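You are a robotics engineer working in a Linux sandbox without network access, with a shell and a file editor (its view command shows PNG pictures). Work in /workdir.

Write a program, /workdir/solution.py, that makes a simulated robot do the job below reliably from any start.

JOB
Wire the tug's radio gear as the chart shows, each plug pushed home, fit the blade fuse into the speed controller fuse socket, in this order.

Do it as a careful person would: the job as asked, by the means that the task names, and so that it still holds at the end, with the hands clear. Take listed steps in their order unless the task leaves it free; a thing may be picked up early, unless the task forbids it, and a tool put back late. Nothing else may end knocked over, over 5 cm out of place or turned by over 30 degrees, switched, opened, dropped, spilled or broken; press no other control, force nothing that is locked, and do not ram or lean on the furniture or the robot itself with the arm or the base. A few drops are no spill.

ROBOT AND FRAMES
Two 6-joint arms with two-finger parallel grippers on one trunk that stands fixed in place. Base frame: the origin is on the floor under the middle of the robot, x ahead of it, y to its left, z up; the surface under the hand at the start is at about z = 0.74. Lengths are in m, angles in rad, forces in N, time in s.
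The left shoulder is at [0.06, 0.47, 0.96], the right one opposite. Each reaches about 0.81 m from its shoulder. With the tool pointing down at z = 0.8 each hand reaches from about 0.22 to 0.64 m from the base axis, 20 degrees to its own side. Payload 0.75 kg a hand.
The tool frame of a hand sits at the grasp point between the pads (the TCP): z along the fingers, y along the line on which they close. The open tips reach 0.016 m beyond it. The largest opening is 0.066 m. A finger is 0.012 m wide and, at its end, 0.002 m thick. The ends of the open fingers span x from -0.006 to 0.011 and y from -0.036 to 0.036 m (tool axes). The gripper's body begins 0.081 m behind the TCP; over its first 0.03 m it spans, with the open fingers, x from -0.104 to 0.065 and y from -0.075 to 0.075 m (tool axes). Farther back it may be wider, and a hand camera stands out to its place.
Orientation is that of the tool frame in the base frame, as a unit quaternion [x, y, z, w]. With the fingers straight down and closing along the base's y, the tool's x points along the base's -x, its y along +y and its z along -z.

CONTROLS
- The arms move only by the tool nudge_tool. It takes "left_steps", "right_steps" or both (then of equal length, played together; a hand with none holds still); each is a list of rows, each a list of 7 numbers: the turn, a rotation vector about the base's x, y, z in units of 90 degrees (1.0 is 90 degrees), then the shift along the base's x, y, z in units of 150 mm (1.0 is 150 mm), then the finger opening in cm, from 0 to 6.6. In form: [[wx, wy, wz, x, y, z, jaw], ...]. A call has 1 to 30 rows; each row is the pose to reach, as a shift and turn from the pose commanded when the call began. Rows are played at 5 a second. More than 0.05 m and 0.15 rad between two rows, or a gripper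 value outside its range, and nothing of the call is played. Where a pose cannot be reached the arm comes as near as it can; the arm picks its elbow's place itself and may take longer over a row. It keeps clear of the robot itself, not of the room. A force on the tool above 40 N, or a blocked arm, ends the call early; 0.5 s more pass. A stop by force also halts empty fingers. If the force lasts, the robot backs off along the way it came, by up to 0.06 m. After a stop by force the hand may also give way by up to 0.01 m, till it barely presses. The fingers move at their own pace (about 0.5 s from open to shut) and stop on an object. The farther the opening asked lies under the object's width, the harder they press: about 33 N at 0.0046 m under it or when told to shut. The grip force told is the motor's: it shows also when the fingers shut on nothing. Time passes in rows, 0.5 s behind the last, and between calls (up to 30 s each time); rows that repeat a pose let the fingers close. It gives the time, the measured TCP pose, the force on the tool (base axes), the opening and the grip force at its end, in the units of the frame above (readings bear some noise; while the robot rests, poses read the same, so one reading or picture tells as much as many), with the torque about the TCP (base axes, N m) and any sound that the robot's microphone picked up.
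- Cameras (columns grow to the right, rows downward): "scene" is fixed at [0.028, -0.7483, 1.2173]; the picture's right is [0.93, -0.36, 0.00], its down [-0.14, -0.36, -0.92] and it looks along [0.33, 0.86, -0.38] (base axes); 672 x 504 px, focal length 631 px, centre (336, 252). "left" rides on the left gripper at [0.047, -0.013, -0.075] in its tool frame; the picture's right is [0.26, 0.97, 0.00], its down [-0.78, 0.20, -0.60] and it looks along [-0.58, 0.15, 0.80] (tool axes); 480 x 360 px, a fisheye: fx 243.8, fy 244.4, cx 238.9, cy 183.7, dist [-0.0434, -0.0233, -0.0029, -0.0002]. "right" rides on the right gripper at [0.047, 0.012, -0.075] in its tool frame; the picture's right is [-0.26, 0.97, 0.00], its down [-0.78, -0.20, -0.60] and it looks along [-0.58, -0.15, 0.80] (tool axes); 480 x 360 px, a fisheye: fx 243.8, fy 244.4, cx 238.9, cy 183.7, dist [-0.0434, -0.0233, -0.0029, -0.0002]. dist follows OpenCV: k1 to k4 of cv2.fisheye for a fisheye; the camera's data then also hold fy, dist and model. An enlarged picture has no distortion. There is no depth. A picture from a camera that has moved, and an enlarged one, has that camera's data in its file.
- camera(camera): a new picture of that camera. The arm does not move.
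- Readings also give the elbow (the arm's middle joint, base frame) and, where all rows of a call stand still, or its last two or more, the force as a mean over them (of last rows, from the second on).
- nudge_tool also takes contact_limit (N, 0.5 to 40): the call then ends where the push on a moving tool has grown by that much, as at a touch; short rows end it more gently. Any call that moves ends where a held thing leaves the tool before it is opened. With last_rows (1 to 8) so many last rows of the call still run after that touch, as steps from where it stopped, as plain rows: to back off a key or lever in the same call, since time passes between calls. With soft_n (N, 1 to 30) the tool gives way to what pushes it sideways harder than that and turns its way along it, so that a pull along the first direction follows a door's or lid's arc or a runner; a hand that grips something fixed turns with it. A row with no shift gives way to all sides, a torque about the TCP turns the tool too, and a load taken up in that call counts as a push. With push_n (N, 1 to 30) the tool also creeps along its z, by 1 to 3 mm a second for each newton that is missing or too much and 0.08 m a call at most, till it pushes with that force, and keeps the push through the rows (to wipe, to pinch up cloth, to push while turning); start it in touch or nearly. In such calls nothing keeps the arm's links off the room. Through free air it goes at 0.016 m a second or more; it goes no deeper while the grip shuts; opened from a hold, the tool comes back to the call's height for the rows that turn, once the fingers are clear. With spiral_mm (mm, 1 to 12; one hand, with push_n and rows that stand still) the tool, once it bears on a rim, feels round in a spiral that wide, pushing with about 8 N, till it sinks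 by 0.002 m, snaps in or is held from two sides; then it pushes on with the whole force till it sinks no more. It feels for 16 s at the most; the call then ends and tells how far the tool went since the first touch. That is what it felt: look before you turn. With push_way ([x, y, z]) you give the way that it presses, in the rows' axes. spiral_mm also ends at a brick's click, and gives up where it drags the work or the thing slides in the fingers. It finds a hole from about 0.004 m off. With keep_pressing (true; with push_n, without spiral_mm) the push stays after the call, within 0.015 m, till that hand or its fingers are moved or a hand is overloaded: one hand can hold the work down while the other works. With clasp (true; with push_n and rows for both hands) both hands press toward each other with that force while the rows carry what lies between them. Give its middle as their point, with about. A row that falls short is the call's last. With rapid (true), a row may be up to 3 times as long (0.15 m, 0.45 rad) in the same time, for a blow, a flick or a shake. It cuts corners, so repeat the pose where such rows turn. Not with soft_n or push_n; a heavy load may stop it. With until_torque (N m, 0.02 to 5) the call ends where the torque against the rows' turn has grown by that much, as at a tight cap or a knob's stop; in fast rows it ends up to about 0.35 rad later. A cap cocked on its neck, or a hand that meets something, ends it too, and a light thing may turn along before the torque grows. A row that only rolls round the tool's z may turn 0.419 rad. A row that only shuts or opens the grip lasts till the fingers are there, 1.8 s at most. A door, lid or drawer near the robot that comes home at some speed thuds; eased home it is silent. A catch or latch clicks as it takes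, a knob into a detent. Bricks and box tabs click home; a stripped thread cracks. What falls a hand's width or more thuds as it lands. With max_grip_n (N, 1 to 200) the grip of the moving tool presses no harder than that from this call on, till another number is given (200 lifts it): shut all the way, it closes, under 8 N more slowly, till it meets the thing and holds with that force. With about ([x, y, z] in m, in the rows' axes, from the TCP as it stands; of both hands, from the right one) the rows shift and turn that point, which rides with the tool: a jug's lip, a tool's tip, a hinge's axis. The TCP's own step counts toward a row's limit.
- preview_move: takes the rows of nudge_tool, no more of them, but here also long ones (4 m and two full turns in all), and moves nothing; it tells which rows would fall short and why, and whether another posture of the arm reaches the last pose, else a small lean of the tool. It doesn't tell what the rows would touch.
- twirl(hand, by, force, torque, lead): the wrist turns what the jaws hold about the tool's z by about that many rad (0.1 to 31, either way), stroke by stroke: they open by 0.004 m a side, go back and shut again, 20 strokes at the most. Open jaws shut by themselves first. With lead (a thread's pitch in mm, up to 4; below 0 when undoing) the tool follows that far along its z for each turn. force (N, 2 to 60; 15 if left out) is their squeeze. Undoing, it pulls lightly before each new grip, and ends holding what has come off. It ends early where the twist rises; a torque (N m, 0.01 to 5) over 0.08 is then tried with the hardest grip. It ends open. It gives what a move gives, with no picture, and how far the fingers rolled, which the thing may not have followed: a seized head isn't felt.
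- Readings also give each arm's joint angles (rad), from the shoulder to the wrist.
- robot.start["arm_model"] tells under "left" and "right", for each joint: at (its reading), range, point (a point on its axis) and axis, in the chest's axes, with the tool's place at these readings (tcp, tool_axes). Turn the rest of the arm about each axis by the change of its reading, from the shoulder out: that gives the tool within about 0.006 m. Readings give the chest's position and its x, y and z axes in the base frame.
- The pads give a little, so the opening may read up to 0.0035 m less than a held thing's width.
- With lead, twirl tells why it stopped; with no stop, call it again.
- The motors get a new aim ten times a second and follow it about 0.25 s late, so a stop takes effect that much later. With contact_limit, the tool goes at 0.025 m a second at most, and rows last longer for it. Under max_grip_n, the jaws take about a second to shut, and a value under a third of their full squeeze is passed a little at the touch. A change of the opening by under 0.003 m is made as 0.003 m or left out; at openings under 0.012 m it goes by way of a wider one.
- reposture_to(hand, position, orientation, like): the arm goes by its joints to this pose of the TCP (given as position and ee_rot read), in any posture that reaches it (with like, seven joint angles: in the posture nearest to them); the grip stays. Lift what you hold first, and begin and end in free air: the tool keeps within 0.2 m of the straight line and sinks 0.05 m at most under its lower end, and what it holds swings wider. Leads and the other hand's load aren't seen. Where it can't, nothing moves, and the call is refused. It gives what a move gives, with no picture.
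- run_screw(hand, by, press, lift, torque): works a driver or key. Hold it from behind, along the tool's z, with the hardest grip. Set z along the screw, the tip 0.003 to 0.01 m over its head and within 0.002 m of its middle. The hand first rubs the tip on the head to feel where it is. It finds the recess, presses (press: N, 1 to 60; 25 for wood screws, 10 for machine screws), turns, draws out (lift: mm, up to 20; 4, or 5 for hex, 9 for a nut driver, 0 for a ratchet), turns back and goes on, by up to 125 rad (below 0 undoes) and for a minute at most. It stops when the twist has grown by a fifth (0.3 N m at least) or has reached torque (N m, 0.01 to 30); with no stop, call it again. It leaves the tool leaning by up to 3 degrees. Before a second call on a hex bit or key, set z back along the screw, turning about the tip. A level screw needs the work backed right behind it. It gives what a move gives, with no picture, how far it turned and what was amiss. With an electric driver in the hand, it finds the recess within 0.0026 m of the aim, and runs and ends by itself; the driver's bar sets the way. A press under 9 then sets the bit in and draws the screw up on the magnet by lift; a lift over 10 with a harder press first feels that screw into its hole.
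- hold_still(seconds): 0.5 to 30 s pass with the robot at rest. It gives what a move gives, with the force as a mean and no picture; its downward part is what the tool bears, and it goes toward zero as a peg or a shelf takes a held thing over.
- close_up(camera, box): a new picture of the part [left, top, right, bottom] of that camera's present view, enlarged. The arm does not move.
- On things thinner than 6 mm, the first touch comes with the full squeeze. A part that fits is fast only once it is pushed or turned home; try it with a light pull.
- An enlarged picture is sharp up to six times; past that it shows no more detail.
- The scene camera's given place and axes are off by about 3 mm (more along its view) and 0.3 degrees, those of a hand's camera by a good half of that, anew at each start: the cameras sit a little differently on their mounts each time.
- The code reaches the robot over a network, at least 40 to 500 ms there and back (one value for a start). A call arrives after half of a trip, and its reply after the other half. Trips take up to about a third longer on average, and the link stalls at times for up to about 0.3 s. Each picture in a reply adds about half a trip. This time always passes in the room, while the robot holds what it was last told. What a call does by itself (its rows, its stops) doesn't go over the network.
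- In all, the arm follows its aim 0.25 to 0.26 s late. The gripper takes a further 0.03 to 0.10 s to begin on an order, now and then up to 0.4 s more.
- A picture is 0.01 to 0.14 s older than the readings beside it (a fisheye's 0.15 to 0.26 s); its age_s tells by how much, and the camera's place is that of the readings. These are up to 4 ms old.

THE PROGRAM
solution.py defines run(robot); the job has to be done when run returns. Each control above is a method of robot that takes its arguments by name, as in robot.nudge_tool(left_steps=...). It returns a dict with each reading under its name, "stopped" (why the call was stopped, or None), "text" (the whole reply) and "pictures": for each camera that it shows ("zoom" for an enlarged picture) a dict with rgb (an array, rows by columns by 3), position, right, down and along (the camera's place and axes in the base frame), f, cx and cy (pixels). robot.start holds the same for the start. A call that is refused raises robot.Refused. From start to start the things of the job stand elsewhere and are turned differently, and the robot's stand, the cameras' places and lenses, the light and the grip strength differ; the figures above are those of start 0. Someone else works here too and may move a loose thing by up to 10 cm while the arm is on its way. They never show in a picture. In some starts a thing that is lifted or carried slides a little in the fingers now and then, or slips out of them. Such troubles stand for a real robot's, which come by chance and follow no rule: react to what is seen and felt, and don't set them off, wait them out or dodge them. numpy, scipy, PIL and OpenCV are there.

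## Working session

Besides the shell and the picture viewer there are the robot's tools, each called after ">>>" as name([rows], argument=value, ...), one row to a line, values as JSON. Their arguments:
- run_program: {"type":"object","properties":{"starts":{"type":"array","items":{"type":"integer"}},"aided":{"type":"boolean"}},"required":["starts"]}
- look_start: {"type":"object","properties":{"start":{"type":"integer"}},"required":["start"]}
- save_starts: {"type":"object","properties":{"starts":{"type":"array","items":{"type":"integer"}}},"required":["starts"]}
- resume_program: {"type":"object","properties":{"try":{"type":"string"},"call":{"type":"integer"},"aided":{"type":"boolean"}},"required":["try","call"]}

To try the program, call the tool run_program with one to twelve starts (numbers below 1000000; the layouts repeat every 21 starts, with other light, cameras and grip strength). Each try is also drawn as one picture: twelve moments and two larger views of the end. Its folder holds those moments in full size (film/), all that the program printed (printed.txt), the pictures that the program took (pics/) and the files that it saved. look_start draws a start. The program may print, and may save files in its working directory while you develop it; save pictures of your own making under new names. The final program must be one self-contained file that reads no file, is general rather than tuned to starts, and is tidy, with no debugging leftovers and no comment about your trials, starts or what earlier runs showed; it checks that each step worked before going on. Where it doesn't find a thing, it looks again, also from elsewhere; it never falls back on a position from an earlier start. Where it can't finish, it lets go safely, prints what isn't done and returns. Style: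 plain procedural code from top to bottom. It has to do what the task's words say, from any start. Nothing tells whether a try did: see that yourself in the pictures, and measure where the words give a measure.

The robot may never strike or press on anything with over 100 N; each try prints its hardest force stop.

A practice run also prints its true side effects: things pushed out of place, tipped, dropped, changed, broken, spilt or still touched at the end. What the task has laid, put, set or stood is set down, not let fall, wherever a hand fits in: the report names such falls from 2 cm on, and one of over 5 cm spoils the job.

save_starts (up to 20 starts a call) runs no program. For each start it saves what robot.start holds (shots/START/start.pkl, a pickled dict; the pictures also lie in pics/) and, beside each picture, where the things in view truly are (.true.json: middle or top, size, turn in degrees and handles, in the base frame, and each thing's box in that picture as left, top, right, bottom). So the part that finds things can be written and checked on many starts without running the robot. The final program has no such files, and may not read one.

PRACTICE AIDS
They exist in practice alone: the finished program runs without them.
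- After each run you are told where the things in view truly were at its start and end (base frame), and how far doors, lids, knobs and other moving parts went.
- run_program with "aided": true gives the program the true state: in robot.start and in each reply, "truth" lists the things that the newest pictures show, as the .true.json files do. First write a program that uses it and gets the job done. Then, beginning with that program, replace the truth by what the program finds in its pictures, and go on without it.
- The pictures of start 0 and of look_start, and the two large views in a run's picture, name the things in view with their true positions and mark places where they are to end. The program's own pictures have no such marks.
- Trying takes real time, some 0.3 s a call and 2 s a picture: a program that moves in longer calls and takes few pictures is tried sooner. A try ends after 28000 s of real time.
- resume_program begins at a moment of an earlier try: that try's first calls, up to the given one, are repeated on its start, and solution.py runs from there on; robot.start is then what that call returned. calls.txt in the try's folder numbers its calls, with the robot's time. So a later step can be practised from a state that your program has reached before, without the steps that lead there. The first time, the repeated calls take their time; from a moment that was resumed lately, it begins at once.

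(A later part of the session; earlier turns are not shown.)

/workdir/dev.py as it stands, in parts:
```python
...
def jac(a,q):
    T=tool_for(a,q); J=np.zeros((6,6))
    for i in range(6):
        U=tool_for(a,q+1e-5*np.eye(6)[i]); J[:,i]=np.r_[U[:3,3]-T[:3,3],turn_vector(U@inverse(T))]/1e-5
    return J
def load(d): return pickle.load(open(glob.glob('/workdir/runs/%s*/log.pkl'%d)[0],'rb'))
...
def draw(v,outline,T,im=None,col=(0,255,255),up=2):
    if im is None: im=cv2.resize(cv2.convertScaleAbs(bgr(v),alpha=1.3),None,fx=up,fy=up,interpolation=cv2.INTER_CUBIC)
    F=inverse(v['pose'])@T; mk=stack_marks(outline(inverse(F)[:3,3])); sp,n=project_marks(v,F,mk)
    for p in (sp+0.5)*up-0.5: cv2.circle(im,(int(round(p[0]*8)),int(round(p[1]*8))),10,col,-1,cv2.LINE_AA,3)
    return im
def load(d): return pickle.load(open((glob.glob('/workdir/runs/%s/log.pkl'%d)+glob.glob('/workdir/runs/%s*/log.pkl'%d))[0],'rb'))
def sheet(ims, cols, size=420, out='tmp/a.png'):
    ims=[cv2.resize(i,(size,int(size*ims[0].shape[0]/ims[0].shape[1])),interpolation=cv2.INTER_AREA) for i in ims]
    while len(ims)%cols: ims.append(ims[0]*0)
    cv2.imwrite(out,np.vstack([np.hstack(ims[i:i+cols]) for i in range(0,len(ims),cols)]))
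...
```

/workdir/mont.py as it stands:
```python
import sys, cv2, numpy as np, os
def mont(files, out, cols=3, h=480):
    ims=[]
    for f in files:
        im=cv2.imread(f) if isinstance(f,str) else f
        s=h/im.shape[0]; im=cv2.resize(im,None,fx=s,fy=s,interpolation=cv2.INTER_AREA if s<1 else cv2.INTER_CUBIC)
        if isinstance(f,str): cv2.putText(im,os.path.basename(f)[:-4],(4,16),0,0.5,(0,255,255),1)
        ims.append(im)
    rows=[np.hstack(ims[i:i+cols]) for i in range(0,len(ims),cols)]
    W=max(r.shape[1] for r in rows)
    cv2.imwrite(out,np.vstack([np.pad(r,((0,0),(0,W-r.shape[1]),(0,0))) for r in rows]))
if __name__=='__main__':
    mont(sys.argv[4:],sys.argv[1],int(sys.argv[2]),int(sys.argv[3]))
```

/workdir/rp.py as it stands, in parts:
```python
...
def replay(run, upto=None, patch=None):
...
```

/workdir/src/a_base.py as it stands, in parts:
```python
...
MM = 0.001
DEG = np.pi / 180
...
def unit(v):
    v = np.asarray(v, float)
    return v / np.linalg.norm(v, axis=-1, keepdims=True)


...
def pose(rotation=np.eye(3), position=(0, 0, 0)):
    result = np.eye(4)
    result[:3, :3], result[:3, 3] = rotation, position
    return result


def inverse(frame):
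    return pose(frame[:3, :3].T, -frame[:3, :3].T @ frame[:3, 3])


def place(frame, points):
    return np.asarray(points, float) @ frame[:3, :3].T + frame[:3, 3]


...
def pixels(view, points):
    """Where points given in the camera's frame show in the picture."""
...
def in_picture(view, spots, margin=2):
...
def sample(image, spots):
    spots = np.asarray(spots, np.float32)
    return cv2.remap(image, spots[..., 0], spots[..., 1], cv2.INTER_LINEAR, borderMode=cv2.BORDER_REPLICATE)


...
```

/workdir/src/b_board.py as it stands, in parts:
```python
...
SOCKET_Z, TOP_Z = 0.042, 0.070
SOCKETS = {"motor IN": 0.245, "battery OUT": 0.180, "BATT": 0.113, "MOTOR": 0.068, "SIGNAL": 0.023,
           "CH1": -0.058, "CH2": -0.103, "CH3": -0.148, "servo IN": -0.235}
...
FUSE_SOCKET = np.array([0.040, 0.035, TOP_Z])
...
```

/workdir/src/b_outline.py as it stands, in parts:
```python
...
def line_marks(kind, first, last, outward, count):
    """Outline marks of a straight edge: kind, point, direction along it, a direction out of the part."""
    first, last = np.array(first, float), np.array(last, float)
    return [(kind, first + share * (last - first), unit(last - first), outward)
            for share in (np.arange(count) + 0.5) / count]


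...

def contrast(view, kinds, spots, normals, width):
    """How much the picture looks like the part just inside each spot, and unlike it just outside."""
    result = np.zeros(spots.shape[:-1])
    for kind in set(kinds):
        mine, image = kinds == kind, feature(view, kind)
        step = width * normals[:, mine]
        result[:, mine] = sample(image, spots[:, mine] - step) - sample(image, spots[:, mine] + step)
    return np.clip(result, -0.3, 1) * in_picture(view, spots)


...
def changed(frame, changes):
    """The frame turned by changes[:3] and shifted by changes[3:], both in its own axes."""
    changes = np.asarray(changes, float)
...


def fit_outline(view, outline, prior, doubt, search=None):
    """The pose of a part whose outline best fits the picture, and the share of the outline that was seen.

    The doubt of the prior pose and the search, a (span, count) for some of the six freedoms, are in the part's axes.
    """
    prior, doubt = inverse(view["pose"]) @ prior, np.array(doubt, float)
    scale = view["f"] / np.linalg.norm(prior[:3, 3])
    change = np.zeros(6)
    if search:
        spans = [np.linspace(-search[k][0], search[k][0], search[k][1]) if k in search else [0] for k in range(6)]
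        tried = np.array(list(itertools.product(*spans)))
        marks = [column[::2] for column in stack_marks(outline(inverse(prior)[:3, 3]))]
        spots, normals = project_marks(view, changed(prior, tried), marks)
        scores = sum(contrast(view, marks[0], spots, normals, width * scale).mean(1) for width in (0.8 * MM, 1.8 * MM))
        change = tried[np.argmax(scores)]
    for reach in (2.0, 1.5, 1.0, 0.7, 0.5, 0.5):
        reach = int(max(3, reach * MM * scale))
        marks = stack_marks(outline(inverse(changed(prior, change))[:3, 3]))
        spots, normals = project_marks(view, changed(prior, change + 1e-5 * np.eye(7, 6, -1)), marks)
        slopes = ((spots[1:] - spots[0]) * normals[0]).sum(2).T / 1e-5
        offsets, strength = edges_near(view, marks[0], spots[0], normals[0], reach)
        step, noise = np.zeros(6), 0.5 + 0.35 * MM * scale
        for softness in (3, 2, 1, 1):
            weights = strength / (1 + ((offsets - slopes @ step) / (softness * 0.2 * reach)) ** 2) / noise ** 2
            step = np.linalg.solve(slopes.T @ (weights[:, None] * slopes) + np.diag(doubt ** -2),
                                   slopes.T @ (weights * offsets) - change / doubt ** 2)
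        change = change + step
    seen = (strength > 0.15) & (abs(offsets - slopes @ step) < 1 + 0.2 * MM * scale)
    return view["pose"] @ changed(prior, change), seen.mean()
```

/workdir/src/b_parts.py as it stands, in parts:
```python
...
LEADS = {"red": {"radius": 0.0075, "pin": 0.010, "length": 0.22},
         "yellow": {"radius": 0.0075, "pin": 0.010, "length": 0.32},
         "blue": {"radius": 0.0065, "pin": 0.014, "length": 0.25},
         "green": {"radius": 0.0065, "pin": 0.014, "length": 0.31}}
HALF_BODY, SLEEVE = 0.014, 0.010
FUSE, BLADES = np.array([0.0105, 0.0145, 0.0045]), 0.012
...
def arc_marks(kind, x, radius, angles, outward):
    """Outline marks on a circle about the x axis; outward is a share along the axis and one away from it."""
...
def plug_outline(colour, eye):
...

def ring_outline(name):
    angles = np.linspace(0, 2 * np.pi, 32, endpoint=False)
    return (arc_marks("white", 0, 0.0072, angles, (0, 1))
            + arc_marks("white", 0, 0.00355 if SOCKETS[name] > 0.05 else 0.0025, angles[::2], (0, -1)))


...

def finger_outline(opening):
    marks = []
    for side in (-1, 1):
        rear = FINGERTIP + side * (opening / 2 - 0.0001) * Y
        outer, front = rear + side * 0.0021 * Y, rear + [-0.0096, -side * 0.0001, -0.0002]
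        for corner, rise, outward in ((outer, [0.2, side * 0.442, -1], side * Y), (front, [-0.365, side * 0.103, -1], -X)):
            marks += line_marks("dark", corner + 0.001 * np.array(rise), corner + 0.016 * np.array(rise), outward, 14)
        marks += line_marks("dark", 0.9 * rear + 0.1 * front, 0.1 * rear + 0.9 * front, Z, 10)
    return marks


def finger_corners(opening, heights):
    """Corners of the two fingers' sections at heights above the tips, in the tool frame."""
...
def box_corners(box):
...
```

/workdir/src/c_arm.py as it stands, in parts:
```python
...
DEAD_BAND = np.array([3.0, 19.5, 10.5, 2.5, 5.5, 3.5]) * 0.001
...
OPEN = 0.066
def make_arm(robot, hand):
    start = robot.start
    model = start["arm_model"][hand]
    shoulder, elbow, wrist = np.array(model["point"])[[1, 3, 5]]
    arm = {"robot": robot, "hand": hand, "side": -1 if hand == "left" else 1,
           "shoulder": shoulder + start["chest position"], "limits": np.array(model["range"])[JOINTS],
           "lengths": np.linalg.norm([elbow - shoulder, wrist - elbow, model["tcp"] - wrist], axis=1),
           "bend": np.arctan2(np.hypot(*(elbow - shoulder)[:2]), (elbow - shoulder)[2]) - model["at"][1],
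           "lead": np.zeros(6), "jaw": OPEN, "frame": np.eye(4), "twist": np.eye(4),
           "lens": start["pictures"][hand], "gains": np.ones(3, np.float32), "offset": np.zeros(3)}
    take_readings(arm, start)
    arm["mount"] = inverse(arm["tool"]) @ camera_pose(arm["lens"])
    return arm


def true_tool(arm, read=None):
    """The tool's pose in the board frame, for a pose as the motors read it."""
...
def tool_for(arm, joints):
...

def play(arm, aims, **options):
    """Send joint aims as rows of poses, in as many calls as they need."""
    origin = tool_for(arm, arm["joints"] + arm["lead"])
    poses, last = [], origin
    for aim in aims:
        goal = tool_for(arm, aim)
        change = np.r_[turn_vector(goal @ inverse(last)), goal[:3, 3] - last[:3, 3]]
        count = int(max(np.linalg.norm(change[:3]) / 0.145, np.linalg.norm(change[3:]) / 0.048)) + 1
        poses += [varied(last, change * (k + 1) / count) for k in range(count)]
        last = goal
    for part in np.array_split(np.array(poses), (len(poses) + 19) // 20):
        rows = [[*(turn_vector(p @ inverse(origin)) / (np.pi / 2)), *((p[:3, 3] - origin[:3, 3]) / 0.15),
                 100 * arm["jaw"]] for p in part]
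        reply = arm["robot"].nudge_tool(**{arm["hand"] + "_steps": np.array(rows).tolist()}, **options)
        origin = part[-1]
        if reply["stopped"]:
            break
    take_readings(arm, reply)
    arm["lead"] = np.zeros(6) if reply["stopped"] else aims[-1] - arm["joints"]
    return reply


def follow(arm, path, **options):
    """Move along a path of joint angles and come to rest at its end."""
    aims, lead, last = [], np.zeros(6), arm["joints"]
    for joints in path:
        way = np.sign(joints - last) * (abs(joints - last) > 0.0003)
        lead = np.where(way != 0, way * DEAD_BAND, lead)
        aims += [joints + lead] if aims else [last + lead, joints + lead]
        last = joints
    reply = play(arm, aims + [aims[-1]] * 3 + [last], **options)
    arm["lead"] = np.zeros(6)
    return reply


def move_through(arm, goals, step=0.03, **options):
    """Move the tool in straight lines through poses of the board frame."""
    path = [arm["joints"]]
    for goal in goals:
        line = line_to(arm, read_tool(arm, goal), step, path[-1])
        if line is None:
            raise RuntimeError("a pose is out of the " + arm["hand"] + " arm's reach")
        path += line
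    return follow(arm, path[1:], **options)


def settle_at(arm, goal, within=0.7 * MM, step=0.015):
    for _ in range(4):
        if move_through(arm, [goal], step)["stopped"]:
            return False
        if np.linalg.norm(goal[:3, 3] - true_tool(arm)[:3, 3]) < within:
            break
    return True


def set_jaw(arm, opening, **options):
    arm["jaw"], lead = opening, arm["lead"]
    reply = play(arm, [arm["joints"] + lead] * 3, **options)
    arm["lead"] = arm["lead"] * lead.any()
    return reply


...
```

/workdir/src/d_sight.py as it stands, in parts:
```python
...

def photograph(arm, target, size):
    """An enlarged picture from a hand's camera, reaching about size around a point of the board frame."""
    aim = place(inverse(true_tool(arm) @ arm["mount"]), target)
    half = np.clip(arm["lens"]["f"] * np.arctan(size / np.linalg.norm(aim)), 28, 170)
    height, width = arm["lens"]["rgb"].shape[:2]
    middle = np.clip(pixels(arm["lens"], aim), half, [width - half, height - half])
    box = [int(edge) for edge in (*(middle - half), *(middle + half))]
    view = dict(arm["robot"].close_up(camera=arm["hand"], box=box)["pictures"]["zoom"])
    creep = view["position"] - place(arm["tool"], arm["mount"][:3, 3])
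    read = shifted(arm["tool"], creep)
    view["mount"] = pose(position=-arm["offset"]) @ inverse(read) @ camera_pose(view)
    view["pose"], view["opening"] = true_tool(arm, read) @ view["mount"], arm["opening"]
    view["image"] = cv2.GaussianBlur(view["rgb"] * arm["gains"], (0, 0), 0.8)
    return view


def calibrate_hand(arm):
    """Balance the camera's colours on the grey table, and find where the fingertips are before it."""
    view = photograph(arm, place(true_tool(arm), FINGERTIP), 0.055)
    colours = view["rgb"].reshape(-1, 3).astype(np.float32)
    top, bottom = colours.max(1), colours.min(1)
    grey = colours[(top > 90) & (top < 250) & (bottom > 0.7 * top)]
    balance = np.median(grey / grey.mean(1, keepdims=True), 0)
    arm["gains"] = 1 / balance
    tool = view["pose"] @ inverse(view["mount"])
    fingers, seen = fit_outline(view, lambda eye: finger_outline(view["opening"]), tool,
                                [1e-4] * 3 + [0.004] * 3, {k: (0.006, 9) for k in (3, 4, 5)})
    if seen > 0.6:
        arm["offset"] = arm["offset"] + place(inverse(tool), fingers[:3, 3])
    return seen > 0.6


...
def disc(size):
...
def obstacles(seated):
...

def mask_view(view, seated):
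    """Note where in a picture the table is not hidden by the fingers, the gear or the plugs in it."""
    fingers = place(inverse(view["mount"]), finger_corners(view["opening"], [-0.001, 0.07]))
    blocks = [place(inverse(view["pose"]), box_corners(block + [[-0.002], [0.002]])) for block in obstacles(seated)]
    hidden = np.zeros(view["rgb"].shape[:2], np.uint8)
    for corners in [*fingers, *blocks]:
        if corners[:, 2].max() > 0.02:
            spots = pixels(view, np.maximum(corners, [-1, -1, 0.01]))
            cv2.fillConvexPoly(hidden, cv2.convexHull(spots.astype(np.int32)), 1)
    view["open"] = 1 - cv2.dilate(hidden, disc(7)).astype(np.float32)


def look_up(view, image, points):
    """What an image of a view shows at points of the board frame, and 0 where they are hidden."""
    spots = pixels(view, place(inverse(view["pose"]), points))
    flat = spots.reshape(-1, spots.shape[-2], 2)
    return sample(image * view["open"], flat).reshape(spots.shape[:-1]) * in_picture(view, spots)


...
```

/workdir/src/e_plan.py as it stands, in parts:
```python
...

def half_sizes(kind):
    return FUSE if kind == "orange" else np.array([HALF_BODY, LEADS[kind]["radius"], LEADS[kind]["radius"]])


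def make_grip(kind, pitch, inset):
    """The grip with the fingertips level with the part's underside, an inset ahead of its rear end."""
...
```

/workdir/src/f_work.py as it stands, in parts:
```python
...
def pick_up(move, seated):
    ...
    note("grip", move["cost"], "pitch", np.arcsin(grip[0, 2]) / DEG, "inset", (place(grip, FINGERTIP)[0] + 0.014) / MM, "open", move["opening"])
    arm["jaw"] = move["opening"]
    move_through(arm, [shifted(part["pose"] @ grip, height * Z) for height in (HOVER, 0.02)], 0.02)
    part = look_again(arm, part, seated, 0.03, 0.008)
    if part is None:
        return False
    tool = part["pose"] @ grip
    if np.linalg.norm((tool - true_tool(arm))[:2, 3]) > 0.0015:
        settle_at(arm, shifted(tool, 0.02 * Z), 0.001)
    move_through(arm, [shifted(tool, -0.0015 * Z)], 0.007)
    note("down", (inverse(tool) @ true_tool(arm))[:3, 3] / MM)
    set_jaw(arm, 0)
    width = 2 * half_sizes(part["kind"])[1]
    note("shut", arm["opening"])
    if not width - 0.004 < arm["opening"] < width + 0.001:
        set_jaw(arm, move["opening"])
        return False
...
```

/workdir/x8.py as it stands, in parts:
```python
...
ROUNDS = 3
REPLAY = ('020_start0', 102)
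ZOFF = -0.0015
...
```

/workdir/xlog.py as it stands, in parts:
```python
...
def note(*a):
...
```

View /workdir/tmp/a.png

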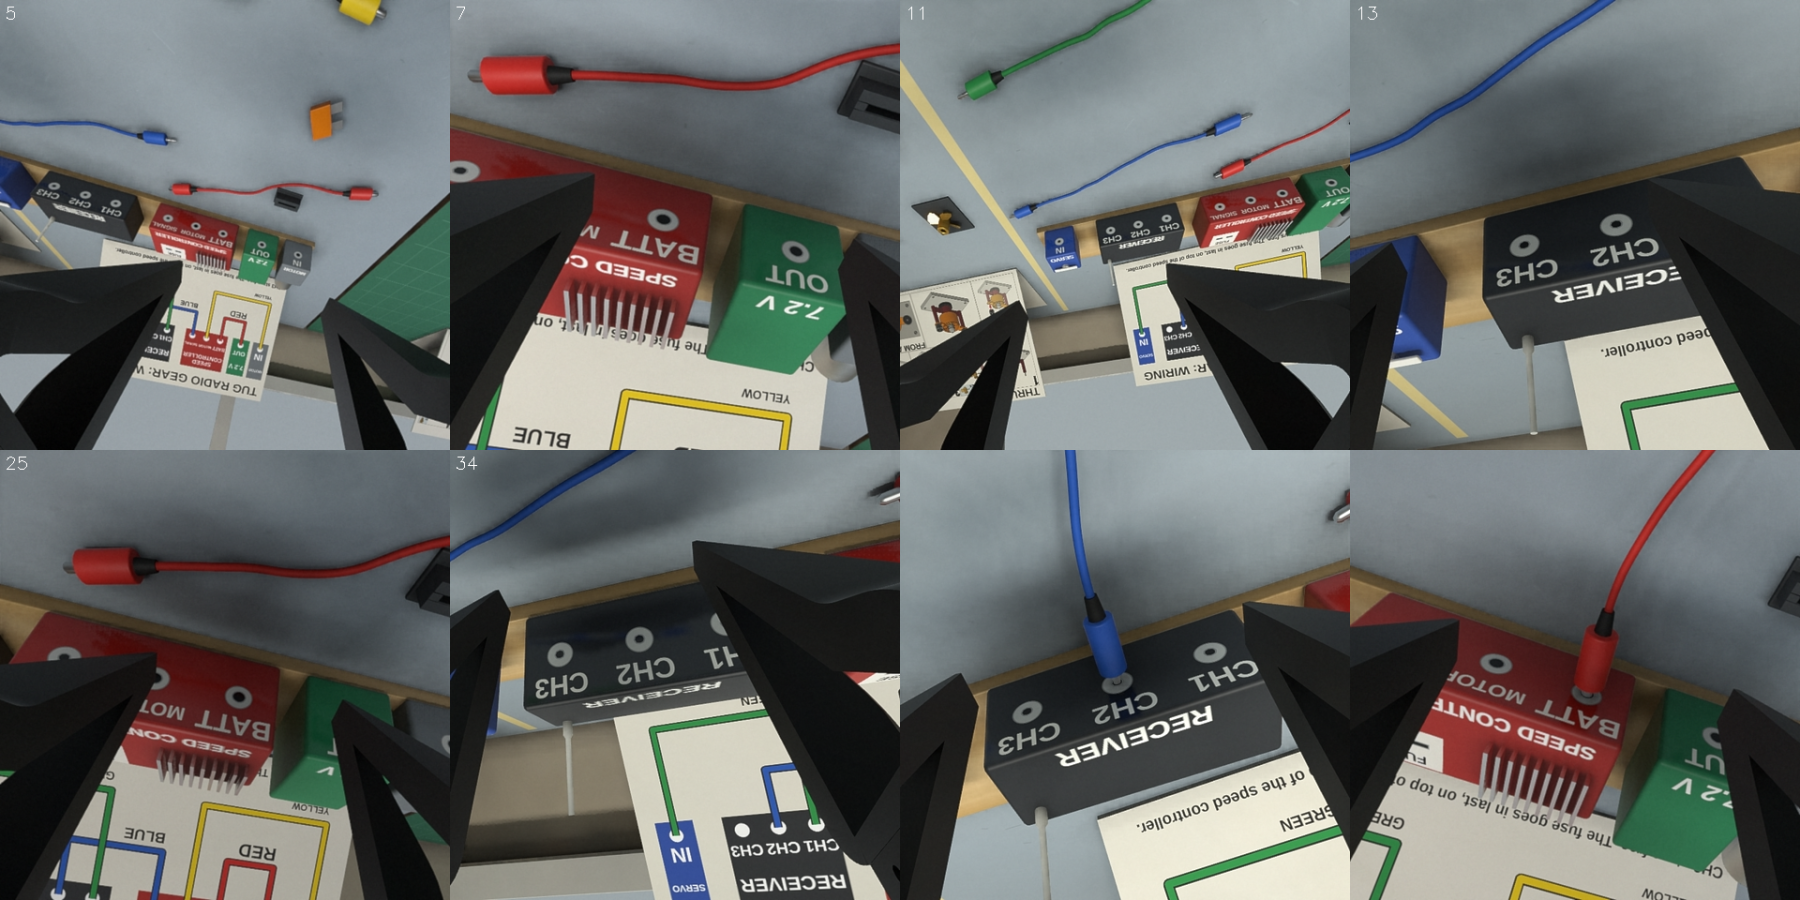

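```bash
cd /workdir; cat > t14.py <<'EOF'
from rp import *
from dev import *
for run in ('020_start0','020_start13','020_start20'):
    rec=[]
    def patch(G):
        old=G['follow']
        def follow(arm,path,**o):
            q0=arm['joints'].copy(); r=old(arm,path,**o)
            import sys
            who=sys._getframe(2).f_code.co_name
            e=(G['tool_for'](arm,arm['joints'])-G['tool_for'](arm,path[-1]))[:3,3]
            last=path[-2] if len(path)>1 else q0
            if who in('pick_up',) or (who=='settle_at' and sys._getframe(3).f_code.co_name=='pick_up'):
                print(len(G['LOG'])-1,who[:6],len(path),'dq',np.round((path[-1]-q0)*1000).astype(int),'err',np.round((arm['joints']-path[-1])*1000,1),np.round(e*1000,1))
            return r
        G['follow']=follow
    print(run); replay(run,patch=patch)
EOF
./py t14.py
```

```text
020_start0
18 pick_u 11 dq [-431  538  423 -198 -766 1127] err [ -0.2   9.1  18.1 -11.1  -2.8  10.5] [-4.8 -5.3 -7.8]
20 pick_u 4 dq [ -39   29   45   95 -147  -48] err [ 1.4 -3.3 10.9 -3.2 -7.7  4. ] [-1.8 -0.7 -1. ]
22 settle 1 dq [ -4   4 -17  13   8 -12] err [ 2.   0.4 -8.2 -3.   3.8 -0.4] [1.9 1.5 1.8]
23 settle 1 dq [-2  0  8  3 -4  0] err [-2.4 -5.2  4.2  6.5  2.6 -6.9] [-1.2 -0.8  1.3]
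24 settle 1 dq [ 2  5 -4 -7 -3  7] err [ -0.6   6.6 -10.1  -3.1  -2.1   6.4] [ 3.   0.9 -0.7]
25 settle 1 dq [ 1 -7 10  3  2 -6] err [ 1.6 -2.6  7.9 -0.1  2.2  1.7] [-2.9 -0.9 -0.5]
26 pick_u 4 dq [ -2  48  -7  -7 -47  11] err [-0.5 -1.7 -7.1 -1.9  1.   2.4] [2.8 1.  2.4]
28 pick_u 4 dq [   0 -138  -23   22  157  -40] err [-2.1  7.4 -8.2  5.9  3.5 -8.2] [ 0.9  0.5 -1.5]
62 pick_u 12 dq [-472  397  663    2 -831 1515] err [  4.8   7.8  10.4 -19.2  14.1  19.8] [-5.6  5.2 -4.1]
64 pick_u 3 dq [  1  70  -3 -12 -71   4] err [ 1.7 -0.6  8.2 -0.9 -5.5 -3.9] [-2.1  0.5 -1.4]
66 settle 1 dq [-1 -7 -1 13 -7 -3] err [ -3.1   1.  -14.1  -0.5   1.9  -0.1] [ 5.  -1.4  2.3]
67 settle 1 dq [ 3 -1 14  1 -2  0] err [ 0.  -6.5 14.   2.8 -6.1  2.8] [-3.1  1.2 -0.2]
68 settle 1 dq [  0   7 -14  -3   6  -3] err [ 0.9  4.1 -4.4 -2.1  3.3 -2.8] [ 0.4 -0.2 -0.6]
69 pick_u 3 dq [ -1  45   5  -3 -53  12] err [-0.9 -8.   4.2  1.5  7.   2.8] [-1.2  1.   2.7]
71 pick_u 4 dq [   0 -150  -22   14  170  -29] err [-0.6  7.6 -6.4 -0.1 -7.5 -1.6] [ 2.5 -1.3 -2. ]
80 pick_u 10 dq [-154  668  119  -15 -862 -190] err [ -2.8 -23.   65.3   6.8 -36.7  -4.9] [-7.2  7.8 -6. ]
82 pick_u 3 dq [ 14  65  -7 -53 -86  61] err [ 0.9 -1.6  0.8  0.7  2.9  2. ] [-0.8  0.1  0.5]
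84 pick_u 3 dq [ -6  47 -18  17 -16 -13] err [-0.4 -5.   2.6  2.7 -7.4 -2. ] [ 0.7 -1.4  2.1]
86 pick_u 4 dq [   0 -121  -25   17  144  -31] err [ -0.9  17.2 -20.7   5.8  10.1  -4.5] [ 1.1 -1.8 -3.6]
020_start13
18 pick_u 12 dq [-369  666  172  -27 -580 1338] err [  3.6   0.9  31.6 -11.6  -3.1   9.2] [-7.5 -6.2 -7.5]
20 pick_u 3 dq [ -8  66 -23  -5 -58  16] err [ 2.2 -3.8 10.1 -4.9 -8.6  3.3] [-0.9 -0.4 -0.6]
22 settle 1 dq [-3 -4  1 16 -6 -8] err [ 2.2  2.1 -3.2 -0.2  0.4  1.7] [-0.   1.3 -0.3]
23 settle 1 dq [-2 -2  3  0  0 -2] err [-0.7  1.8 -1.8  3.9 -2.7 -1.3] [ 0.4  0.8 -0.7]
24 settle 1 dq [ 1 -2  2 -4  3  1] err [-0.4  1.1 -0.9  0.9  6.9 -0.4] [-0.9 -0.8 -0.1]
25 settle 1 dq [ 0 -1  1 -1 -7  0] err [-0.5  1.3 -3.2 -0.4  0.8  0.4] [0.8 0.2 0.1]
26 pick_u 4 dq [  1  40   4  -3 -42   8] err [-0.1 -7.5  5.2 -2.2 -0.8  1.8] [ 0.2 -0.4  2.5]
28 pick_u 4 dq [   0 -124  -24   10  146  -29] err [  0.2  12.3 -11.    1.3   0.7  -4.5] [ 1.2  1.3 -3.3]
38 pick_u 10 dq [-190  502  477 -104 -883  612] err [  0.6  -6.3  31.3  -8.2 -11.6  11.4] [-4.9 -6.3 -4.6]
40 pick_u 3 dq [ 18  83 -16 -77 -69  81] err [ 2.  12.9 -4.5 -2.9 -4.   0.2] [-0.3  0.7 -4.9]
42 settle 1 dq [ -6 -18   6  28   3 -24] err [-1.6 -1.7  4.8  1.7 -1.   1.9] [-0.6 -1.4 -0.4]
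43 settle 1 dq [ 2  2 -5 -2  1 -2] err [-0.8 -1.9 -3.6  1.   0.1 -2.4] [1.3 1.1 1.7]
44 settle 1 dq [ 1  2  4 -1  0  2] err [-0.4 -0.6  5.4  3.1 -0.4 -2.1] [-1.5 -1.3 -1.1]
45 settle 1 dq [ 0  1 -5 -3  0  2] err [ 1.8 -0.4 -4.7 -4.5  1.2  3.6] [1.2 1.5 1.5]
46 pick_u 4 dq [ -2  47   5  -8 -45  15] err [ -0.6 -10.1  10.   -1.9  -1.9  -5.8] [-0.6 -1.4  2.5]
48 pick_u 4 dq [   0 -140  -22   37  154  -62] err [ -2.1  11.9 -12.3   6.3   3.6  -6.6] [ 1.3  1.3 -2.6]
56 pick_u 11 dq [-195  519  441  -95 -946  244] err [ -1.7 -11.4  49.9  -6.  -25.3  10.7] [-7.1 -8.9 -7.2]
58 pick_u 3 dq [ 16  79 -18 -71 -80  76] err [ 1.4 -1.1  3.4  4.8  0.1 -8. ] [-1.8  0.  -0.5]
60 pick_u 3 dq [ -6  45 -13  15 -29  -8] err [ 0.6 -1.3 -2.8 -7.1 -3.8 10. ] [1.9 1.3 1.6]
62 pick_u 4 dq [   0 -137  -22   39  152  -60] err [ -0.6  12.3 -11.3   5.4   3.4  -6.1] [ 0.7  1.4 -3.2]
020_start20
18 pick_u 10 dq [-271  573  343   17 -706 1423] err [  5.4   0.5  30.5 -18.4  -0.3  12.8] [-6.9 -7.6 -6.6]
20 pick_u 3 dq [  6  76 -43 -10 -32  24] err [-3.9 -1.2 -0.6 -1.5 -1.3 -1.6] [ 1.8 -1.1  0.7]
22 settle 1 dq [ 3 -1  3  4 -2 -3] err [-0.5  1.2 -3.   1.6 -2.  -5.1] [ 0.8  0.9 -0. ]
23 settle 1 dq [ 0 -1  3 -2  2  5] err [ 0.2  1.3  3.6 -1.4  2.4  7.2] [-1.3 -1.5 -1.2]
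24 settle 1 dq [ 0 -1 -4  1 -2 -7] err [  0.    0.6 -10.8   2.5   0.4  -1.5] [2.3 2.8 2. ]
25 settle 1 dq [ 0 -1 11 -2  0  1] err [ 1.9 -1.5 12.6 -1.9 -4.   5.7] [-2.9 -1.9 -2.1]
26 pick_u 3 dq [ -2  44 -13  -1 -38   2] err [-0.2 -5.5 -6.7  2.7  8.1 -5.4] [1.2 1.5 4.2]
28 pick_u 4 dq [   0 -127  -23    9  148  -26] err [  0.2  18.7 -12.1   1.7  -0.7  -2.8] [ 0.9  1.4 -6. ]
59 pick_u 11 dq [ -34  674  176 -239 -646 1160] err [  0.2  -7.3  50.9 -12.3 -20.5   8.1] [-5.3 10.1 -8.8]
61 pick_u 3 dq [  6  72 -33  -2 -45  47] err [ 2.6  0.6 -0.3 -4.5  4.3  0.2] [-0.6  0.2  0.2]
63 settle 1 dq [-6 -3 -2 13 -6 -7] err [ -3.1   2.3 -12.8   2.7   1.    0.8] [ 2.9 -2.2  1.8]
64 settle 1 dq [ 3 -2 13 -3 -1 -1] err [ 2.2 -0.3  9.4 -1.8 -7.6  1.4] [-1.7  0.7 -2.2]
65 settle 1 dq [-2  0 -9  2  8 -1] err [-1.1  1.  -5.8  2.2  7.3 -3.3] [ 0.4 -0.   1. ]
66 settle 1 dq [ 1 -1  6 -2 -7  3] err [ 1.7 -1.8 10.2 -1.1 -2.5  4.3] [-2.1  1.7 -1.5]
67 pick_u 3 dq [ -2  44 -11  -5 -37  10] err [ -3.1   1.8 -14.7   0.6   2.9  -3.4] [ 3.6 -2.4  2.6]
69 pick_u 4 dq [   0 -124  -21   17  138  -48] err [-0.4  9.6 -0.4  3.  -1.3 -1.7] [-0.9  0.6 -4.9]
75 pick_u 10 dq [   4  738   35 -236 -653  918] err [  5.8   1.9  25.1 -11.5  -4.9   7.7] [-4.5  4.7 -7.2]
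77 pick_u 3 dq [ -5  50   8   7 -77  23] err [  0.2  -9.6  27.   -1.2 -15.1   9.4] [-2.5  3.2 -2.1]
79 settle 1 dq [ -1  11 -34   4  19 -12] err [-2.8 -0.2 -9.1  2.3  3.8 -7.5] [ 2.1 -1.   2.4]
80 settle 1 dq [ 3  0  9 -2 -4  8] err [ 3.7 -1.3  4.6 -6.1 -3.1  4.2] [-1.  -0.3 -0.3]
81 settle 1 dq [-4  1 -5  6  3 -4] err [-2.8  2.8 -7.9  3.7  2.3 -4.7] [ 1.5 -0.6  0.4]
82 settle 1 dq [ 3 -3  8 -4 -2  5] err [ 1.2  0.4  5.5 -0.1 -1.4  3. ] [-1.4  0.9 -1.7]
83 pick_u 3 dq [ -1  39  -5  -5 -37  10] err [-2.6 -0.5 -8.5 -0.   5.7 -3.9] [ 2.2 -0.5  2.5]
85 pick_u 4 dq [   0 -117  -25   17  136  -45] err [-2.5 15.8  1.8  3.4 -9.5 -4.4] [-0.1  1.1 -9.2]
```

```bash
cd /workdir; mkdir -p old/v1; cp src/*.py old/v1/; python3 - <<'EOF'
import re
def sub(path, old, new, count=1):
    s = open(path).read(); assert old in s, (path, old[:60]); open(path, 'w').write(s.replace(old, new, count))

# arm
sub('src/c_arm.py', '''def follow(arm, path, **options):
    """Move along a path of joint angles and come to rest at its end."""
    aims, lead, last = [], np.zeros(6), arm["joints"]
    for joints in path:
        way = np.sign(joints - last) * (abs(joints - last) > 0.0003)
        lead = np.where(way != 0, way * DEAD_BAND, lead)
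        aims += [joints + lead] if aims else [last + lead, joints + lead]
        last = joints
    reply = play(arm, aims + [aims[-1]] * 3 + [last], **options)
    arm["lead"] = np.zeros(6)
    return reply
''', '''def follow(arm, path, touching=False):
    """Move along a path of joint angles and come to rest at its end.

    In free air, the miss of a long move is taken for a change of the sag, that of a short one for the dead band's.
    """
    aims, way, last = [], np.zeros(6), arm["joints"]
    short = abs(path[-1] - last).max() < 0.09
    for joints in path:
        way = np.where(abs(joints - last) > 0.0006, np.sign(joints - last), way)
        aims += [step + way * arm["band"] for step in ([joints] if aims else [last, joints])]
        last = joints
    reply = play(arm, aims + [aims[-1]] * 3 + [last])
    note("     land", short, np.round(-arm["lead"] * 1000, 1), np.round((arm["tool"] - tool_for(arm, last))[:3, 3] * 1000, 1), np.round(arm["band"] * 1000, 1))
    if short and not touching:
        arm["band"] = np.clip(arm["band"] + 0.4 * way * arm["lead"], 0.3 * DEAD_BAND, 1.5 * DEAD_BAND)
        arm["lead"] = arm["lead"] * (1 - 0.4 * abs(way))
    elif not touching:
        arm["lead"] = np.zeros(6)
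    return not reply["stopped"]
''')
sub('src/c_arm.py', '''def move_through(arm, goals, step=0.03, **options):
    """Move the tool in straight lines through poses of the board frame."""''', '''def move_through(arm, goals, step=0.03, touching=False):
    """Move the tool in straight lines through poses of the board frame; False if it was stopped."""''')
sub('src/c_arm.py', 'return follow(arm, path[1:], **options)', 'return follow(arm, path[1:], touching)')
sub('src/c_arm.py', '''    for _ in range(4):
        if move_through(arm, [goal], step)["stopped"]:
            return False
        if np.linalg.norm(goal[:3, 3] - true_tool(arm)[:3, 3]) < within:
            break
    return True
''', '''    for _ in range(5):
        if np.linalg.norm(goal[:3, 3] - true_tool(arm)[:3, 3]) < within:
            break
        if not move_through(arm, [goal], step):
            return False
    return True
''')
sub('src/c_arm.py', '''def set_jaw(arm, opening, **options):
    arm["jaw"], lead = opening, arm["lead"]
    reply = play(arm, [arm["joints"] + lead] * 3, **options)
    arm["lead"] = arm["lead"] * lead.any()
    return reply
''', '''def set_jaw(arm, opening):
    arm["jaw"] = opening
    play(arm, [arm["joints"] + arm["lead"]] * 3)
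''')
sub('src/c_arm.py', 'def play(arm, aims, **options):', 'def play(arm, aims):')
sub('src/c_arm.py', '.tolist()}, **options)', '.tolist()})')
sub('src/c_arm.py', '"lead": np.zeros(6), "jaw": OPEN,', '"lead": np.zeros(6), "band": DEAD_BAND, "jaw": OPEN,')

# parts
sub('src/b_parts.py', '''def ring_outline(name):
    angles = np.linspace(0, 2 * np.pi, 32, endpoint=False)
    return (arc_marks("white", 0, 0.0072, angles, (0, 1))
            + arc_marks("white", 0, 0.00355 if SOCKETS[name] > 0.05 else 0.0025, angles[::2], (0, -1)))
''', '''def fit_ring(view, socket, reach):
    """How far the printed ring of a socket shows from its place, and the share of its edges that was seen."""
    middle = np.array([0, SOCKETS[socket], SOCKET_Z])
    hole = 0.00325 if SOCKETS[socket] > 0.05 else 0.00225
    radii = np.array([hole, hole + 0.00075, 0.0069, 0.0075])
    rims = np.array([[0, np.cos(angle), np.sin(angle)] for angle in np.linspace(0, 2 * np.pi, 36, endpoint=False)])
    white = view["image"].min(2)
    shift = np.zeros(3)
    for across, count, depth, width in ((reach, 25, 0, 0.9), (1.0, 9, 3, 0.3), (0.4, 9, 4, 0.13), (0.12, 9, 1.2, 0.12)):
        spans = [np.linspace(-across, across, count)] * 2 + [np.linspace(-depth, depth, 9 if depth else 1)]
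        tried = shift + MM * np.array(list(itertools.product(*spans))) @ [Y, Z, unit(middle - view["pose"][:3, 3])]
        circles = (radii + np.outer([1, -1], [1, 1, -1, -1]) * width * MM)[..., None, None] * rims
        spots = pixels(view, place(inverse(view["pose"]), middle + tried[:, None] + circles.reshape(-1, 3)))
        light, dark = np.moveaxis(sample(white, spots).reshape(len(tried), 2, -1), 1, 0)
        steps = (light - dark) / (light + dark + 20)
        best = np.argmax((np.sign(steps) * np.sqrt(np.minimum(abs(steps), 0.3))).mean(1))
        shift = tried[best]
    return shift, np.mean(steps[best] > 0.03)


def label_outline(eye):
    """The white label with the two slots for the fuse."""
    marks = line_marks("white", [-0.0095, -0.02, 0], [-0.0095, 0.02, 0], -X, 16)
    for side in (-1, 1):
        marks += line_marks("white", [-0.0095, side * 0.02, 0], [0.01, side * 0.02, 0], side * Y, 6)
        for way in (-1, 1):
            middle = side * 0.008 * Y
            edge, end = middle + way * 0.00125 * X, middle + way * 0.0047 * Y
            marks += line_marks("dark", edge - 0.004 * Y, edge + 0.004 * Y, way * X, 6)
            marks += line_marks("dark", end - 0.001 * X, end + 0.001 * X, way * Y, 4)
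    return marks
''')
sub('src/b_parts.py', '''def finger_outline(opening):''', '''def outline_of(kind):
    return fuse_outline if kind == "orange" else lambda eye: plug_outline(kind, eye)


def half_sizes(kind):
    return FUSE if kind == "orange" else np.array([HALF_BODY, LEADS[kind]["radius"], LEADS[kind]["radius"]])


def finger_outline(opening):''')
sub('src/e_plan.py', '''def half_sizes(kind):
    return FUSE if kind == "orange" else np.array([HALF_BODY, LEADS[kind]["radius"], LEADS[kind]["radius"]])


''', '')
EOF
cat > t15.py <<'EOF'
from dev import *
for run in ('020_start0','020_start13','020_start20'):
    for f in pickle.load(open('tmp/fits_%s.pkl'%run,'rb')):
        if f['who']=='sight_socket':
            k=f['args']['socket']; v=f['view']; t=time.time()
            s,seen=fit_ring(v,k,9)
            print(run,f['n'],k,np.round((f['pose'][:3,3]-[0,SOCKETS[k],SOCKET_Z])/MM,1),np.round(s/MM,2),round(seen,2),round(time.time()-t,2))
for run in ('022_start0','022_start2'):
    for name,v,wide in pickle.load(open('runs/%s/cal.pkl'%run,'rb')):
        if name!='fuse':
            s,seen=fit_ring(v,name,4); print(run,name,np.round(s/MM,2),round(seen,2))
        else:
            p,seen=fit_outline(v,label_outline,pose(position=FUSE_SOCKET),[1e-4]*3+[0.003]*3,{3:(0.008,17),4:(0.008,17)}); print('label',np.round((p[:3,3]-FUSE_SOCKET)/MM,2),seen)
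EOF
./py t15.py
```

```text
020_start0 31 CH2 [ 0.   3.2 -0.5] [ 4.64  3.53 -2.73] 0.39 0.05
020_start0 36 CH2 [-1.   3.3 -0.4] [-1.49  3.2   0.13] 0.6 0.04
020_start0 41 CH2 [-0.4 -0.2  0.3] [-1.86  0.29  1.18] 0.84 0.03
020_start0 88 BATT [-2.8 -0.7 -0.9] [-3.53 -0.75 -0.87] 1.0 0.03
020_start0 93 BATT [-1.1  0.  -0.9] [-1.42  0.18 -1.13] 1.0 0.03
020_start0 98 BATT [-0.4 -0.4  0.2] [-0.75 -0.14  0.19] 0.78 0.03
020_start20 31 CH2 [-1.1  0.9 -1. ] [-4.6   1.05  1.3 ] 0.51 0.04
020_start20 35 CH2 [-1.1  1.4 -0.5] [-5.45  1.97  2.3 ] 0.87 0.04
020_start20 40 CH2 [-0.7  0.1 -0.2] [-3.51  0.67  1.83] 0.88 0.04
022_start0 battery OUT [-1.87 -0.68  0.92] 0.99
022_start0 BATT [ 0.49  0.26 -0.18] 1.0
022_start0 MOTOR [ 2.83  0.32 -1.31] 0.56
022_start0 SIGNAL [ 2.88 -2.7  -4.84] 0.04
022_start0 battery OUT [4.57 2.5  1.  ] 0.0
022_start0 BATT [ 0.16 -0.08 -0.25] 0.99
022_start0 MOTOR [ 2.35  0.13 -1.5 ] 0.5
022_start0 SIGNAL [ 3.31  0.07 -1.97] 0.61
022_start0 CH1 [-0.79 -0.78  0.47] 0.3
022_start0 CH2 [-0.49 -0.1   0.27] 1.0
022_start0 CH3 [-1.45  0.55  0.78] 1.0
022_start0 CH1 [-1.31 -0.68  1.08] 0.47
022_start0 CH2 [0.16 0.04 0.01] 0.99
022_start0 CH3 [-0.95  0.62  0.76] 0.97
label [0.16 0.37 0.36] 1.0
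label [0.34 0.26 0.09] 1.0
022_start2 battery OUT [-1.38 -0.51  0.61] 0.97
022_start2 BATT [-1.1   0.13  0.55] 1.0
022_start2 MOTOR [-1.46  0.59  0.84] 1.0
022_start2 SIGNAL [ 1.88 -3.79 -3.36] 0.0
022_start2 battery OUT [-1.61  2.96  4.22] 0.01
022_start2 BATT [-1.56  0.12  0.83] 0.99
022_start2 MOTOR [ 0.04  0.28 -0.21] 0.43
022_start2 SIGNAL [ 0.9  -0.58 -1.21] 0.49
022_start2 CH1 [ 1.65 -2.98 -2.5 ] 0.1
022_start2 CH2 [-0.84 -0.06  0.49] 1.0
022_start2 CH3 [-1.66  0.73  1.01] 1.0
022_start2 CH1 [-1.97 -0.68  1.58] 0.41
022_start2 CH2 [-0.2  -0.04  0.25] 0.98
022_start2 CH3 [-1.16  0.73  1.03] 0.98
label [0.34 0.31 0.25] 1.0
label [0.4  0.32 0.21] 1.0
```

```bash
cd /workdir; cat > sub.py <<'EOF'
def sub(path, old, new, count=1):
    path = '/workdir/src/' + path
    s = open(path).read(); assert old in s, (path, old[:60]); open(path, 'w').write(s.replace(old, new, count))
def between(path, first, last, new):
    """Replace from the start of first up to (not including) last."""
    path = '/workdir/src/' + path
    s = open(path).read(); a = s.index(first); b = s.index(last, a + 1) if last else len(s)
    open(path, 'w').write(s[:a] + new + s[b:])
EOF
./py - <<'EOF'
from sub import *
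sub('b_outline.py','''    return np.clip(result, -0.3, 1) * in_picture(view, spots)
''','''    return np.clip(result, -0.3, 1) * shown(view, spots)
''')
sub('b_outline.py','''def contrast(view,''','''def shown(view, spots):
    """1 for the pixels that are in the picture and not masked, else 0."""
    return sample(view["open"], spots.reshape(-1, spots.shape[-2], 2)).reshape(spots.shape[:-1]) * in_picture(view, spots)


def contrast(view,''')
sub('b_outline.py','''    return view["pose"] @ changed(prior, change), seen.mean()''','''    return view["pose"] @ changed(prior, change), seen.sum() / max(shown(view, spots[0]).sum(), 0.5 * len(seen))''')
sub('b_parts.py','''        steps = (light - dark) / (light + dark + 20)
''','''        steps = (light - dark) / (light + dark + 20) * clear
''')
sub('b_parts.py','''        light, dark = np.moveaxis''','''        clear = shown(view, spots[len(tried) // 2]).reshape(2, -1).min(0) if depth else 1
        light, dark = np.moveaxis''')
sub('d_sight.py','''    view["image"] = cv2.GaussianBlur(view["rgb"] * arm["gains"], (0, 0), 0.8)
    return view
''','''    view["image"] = cv2.GaussianBlur(view["rgb"] * arm["gains"], (0, 0), 0.8)
    view["open"] = np.ones(view["rgb"].shape[:2], np.float32)
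    mask(view, place(true_tool(arm, read), finger_corners(arm["opening"], [0, 0.07])))
    return view
''')
sub('d_sight.py','''def photograph(arm''','''def mask(view, solids):
    """Mask the parts of a picture that convex solids hide."""
    hidden = np.zeros(view["open"].shape, np.uint8)
    for corners in solids:
        corners = place(inverse(view["pose"]), corners)
        if corners[:, 2].max() > 0.02:
            spots = pixels(view, np.maximum(corners, [-1, -1, 0.01]))
            cv2.fillConvexPoly(hidden, cv2.convexHull(spots.astype(np.int32)), 1)
    view["open"] = view["open"] * (1 - cv2.dilate(hidden, disc(7)))


def photograph(arm''')
between('d_sight.py','def mask_view(','def look_up(','''def mask_gear(view, seated):
    mask(view, [box_corners(block + [[-0.002], [0.002]]) for block in obstacles(seated)])


''')
sub('d_sight.py','''    tool = view["pose"] @ inverse(view["mount"])
    fingers,''','''    view["open"] = np.ones_like(view["open"])
    tool = view["pose"] @ inverse(view["mount"])
    fingers,''')
EOF
cat > t16.py <<'EOF'
from dev import *
ims=[]
for run in ('020_start0','020_start20'):
    F=pickle.load(open('tmp/fits_%s.pkl'%run,'rb'))
    for f in F:
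        if f['who']=='sight_socket':
            g=[g for g in F if g['n']==f['n'] and g['who']=='measure_grip'][-1]
            k=f['args']['socket']; kind=g['args']['kind']; v=f['view']
            v['open']=np.ones((480,480),np.float32); mask(v,place(v['pose']@inverse(v['mount']),finger_corners(v['opening'],[0,0.07])))
            s,seen=fit_ring(v,k,9)
            p,ps=fit_outline(v,outline_of(kind),g['pose'],[1e-4,0.3,0.02,0.004,0.001,0.004])
            t=min([t for t in f['truth'] if t['name']==kind+' plug'],key=lambda t:abs(t['centre'][2]-0.782))
            c=lambda p:np.round((t['centre']-(place(p,X*(LEADS[kind]['pin']-0.01)/2)-s+[0.515,0,0.74]))/MM,1)
            print(run,f['n'],k,np.round(s/MM,1),round(seen,2),'old',c(g['pose']),'new',c(p),round(ps,2),t['tilt'],round(90+np.arcsin(g['pose'][2,0])/DEG,1),round(90+np.arcsin(p[2,0])/DEG,1))
            im=draw(v,outline_of(kind),p,up=1); im[...,2]=np.maximum(im[...,2],110*(1-v['open'])); ims.append(im)
sheet(ims[1:3]+ims[4:6]+ims[7:9],3,600)
EOF
./py t16.py
```

```text
020_start0 31 CH2 [-7.3  1.5  1.4] 0.0 old [-7.5 -2.5  2. ] new [-7.7 -2.6  2.1] 0.41 90 90.7 91.1
020_start0 36 CH2 [-7.   2.3  2. ] 0.0 old [-6.4 -1.   3.2] new [-6.3 -1.1  3.1] 0.66 90 90.1 90.3
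020_start0 41 CH2 [-6.6 -1.4  3.3] 0.0 old [-6.9 -1.3  4.2] new [-6.3 -1.4  3.6] 0.94 89 90.0 89.3
020_start0 88 BATT [-7.2 -2.3 -0.7] 0.0 old [-5.5 -1.4  1.8] new [-5.6 -1.4  1.8] 0.48 91 91.6 91.7
020_start0 93 BATT [-0.8  0.2 -1.5] 0.28 old [-1.4  0.3  1.3] new [-1.6  0.3  1.4] 0.63 90 90.1 90.6
020_start0 98 BATT [ 1.1  0.  -1.3] 0.27 old [ 0.4  0.2 -0.3] new [ 0.7  0.1 -0.7] 0.78 90 90.4 90.2
020_start20 31 CH2 [-7.3 -0.7  1.6] 0.0 old [-5.1 -1.8  1.2] new [-5.6 -1.9  1.3] 0.33 92 91.8 93.2
020_start20 35 CH2 [-6.8  0.1  1.6] 0.0 old [-4.4 -2.2  0.6] new [-4.3 -2.2  0.1] 0.56 91 90.1 90.7
020_start20 40 CH2 [-6.5 -1.4  2.8] 0.0 old [-4.7 -1.9  1.6] new [-4.6 -2.   1.3] 0.86 90 89.4 89.9
```

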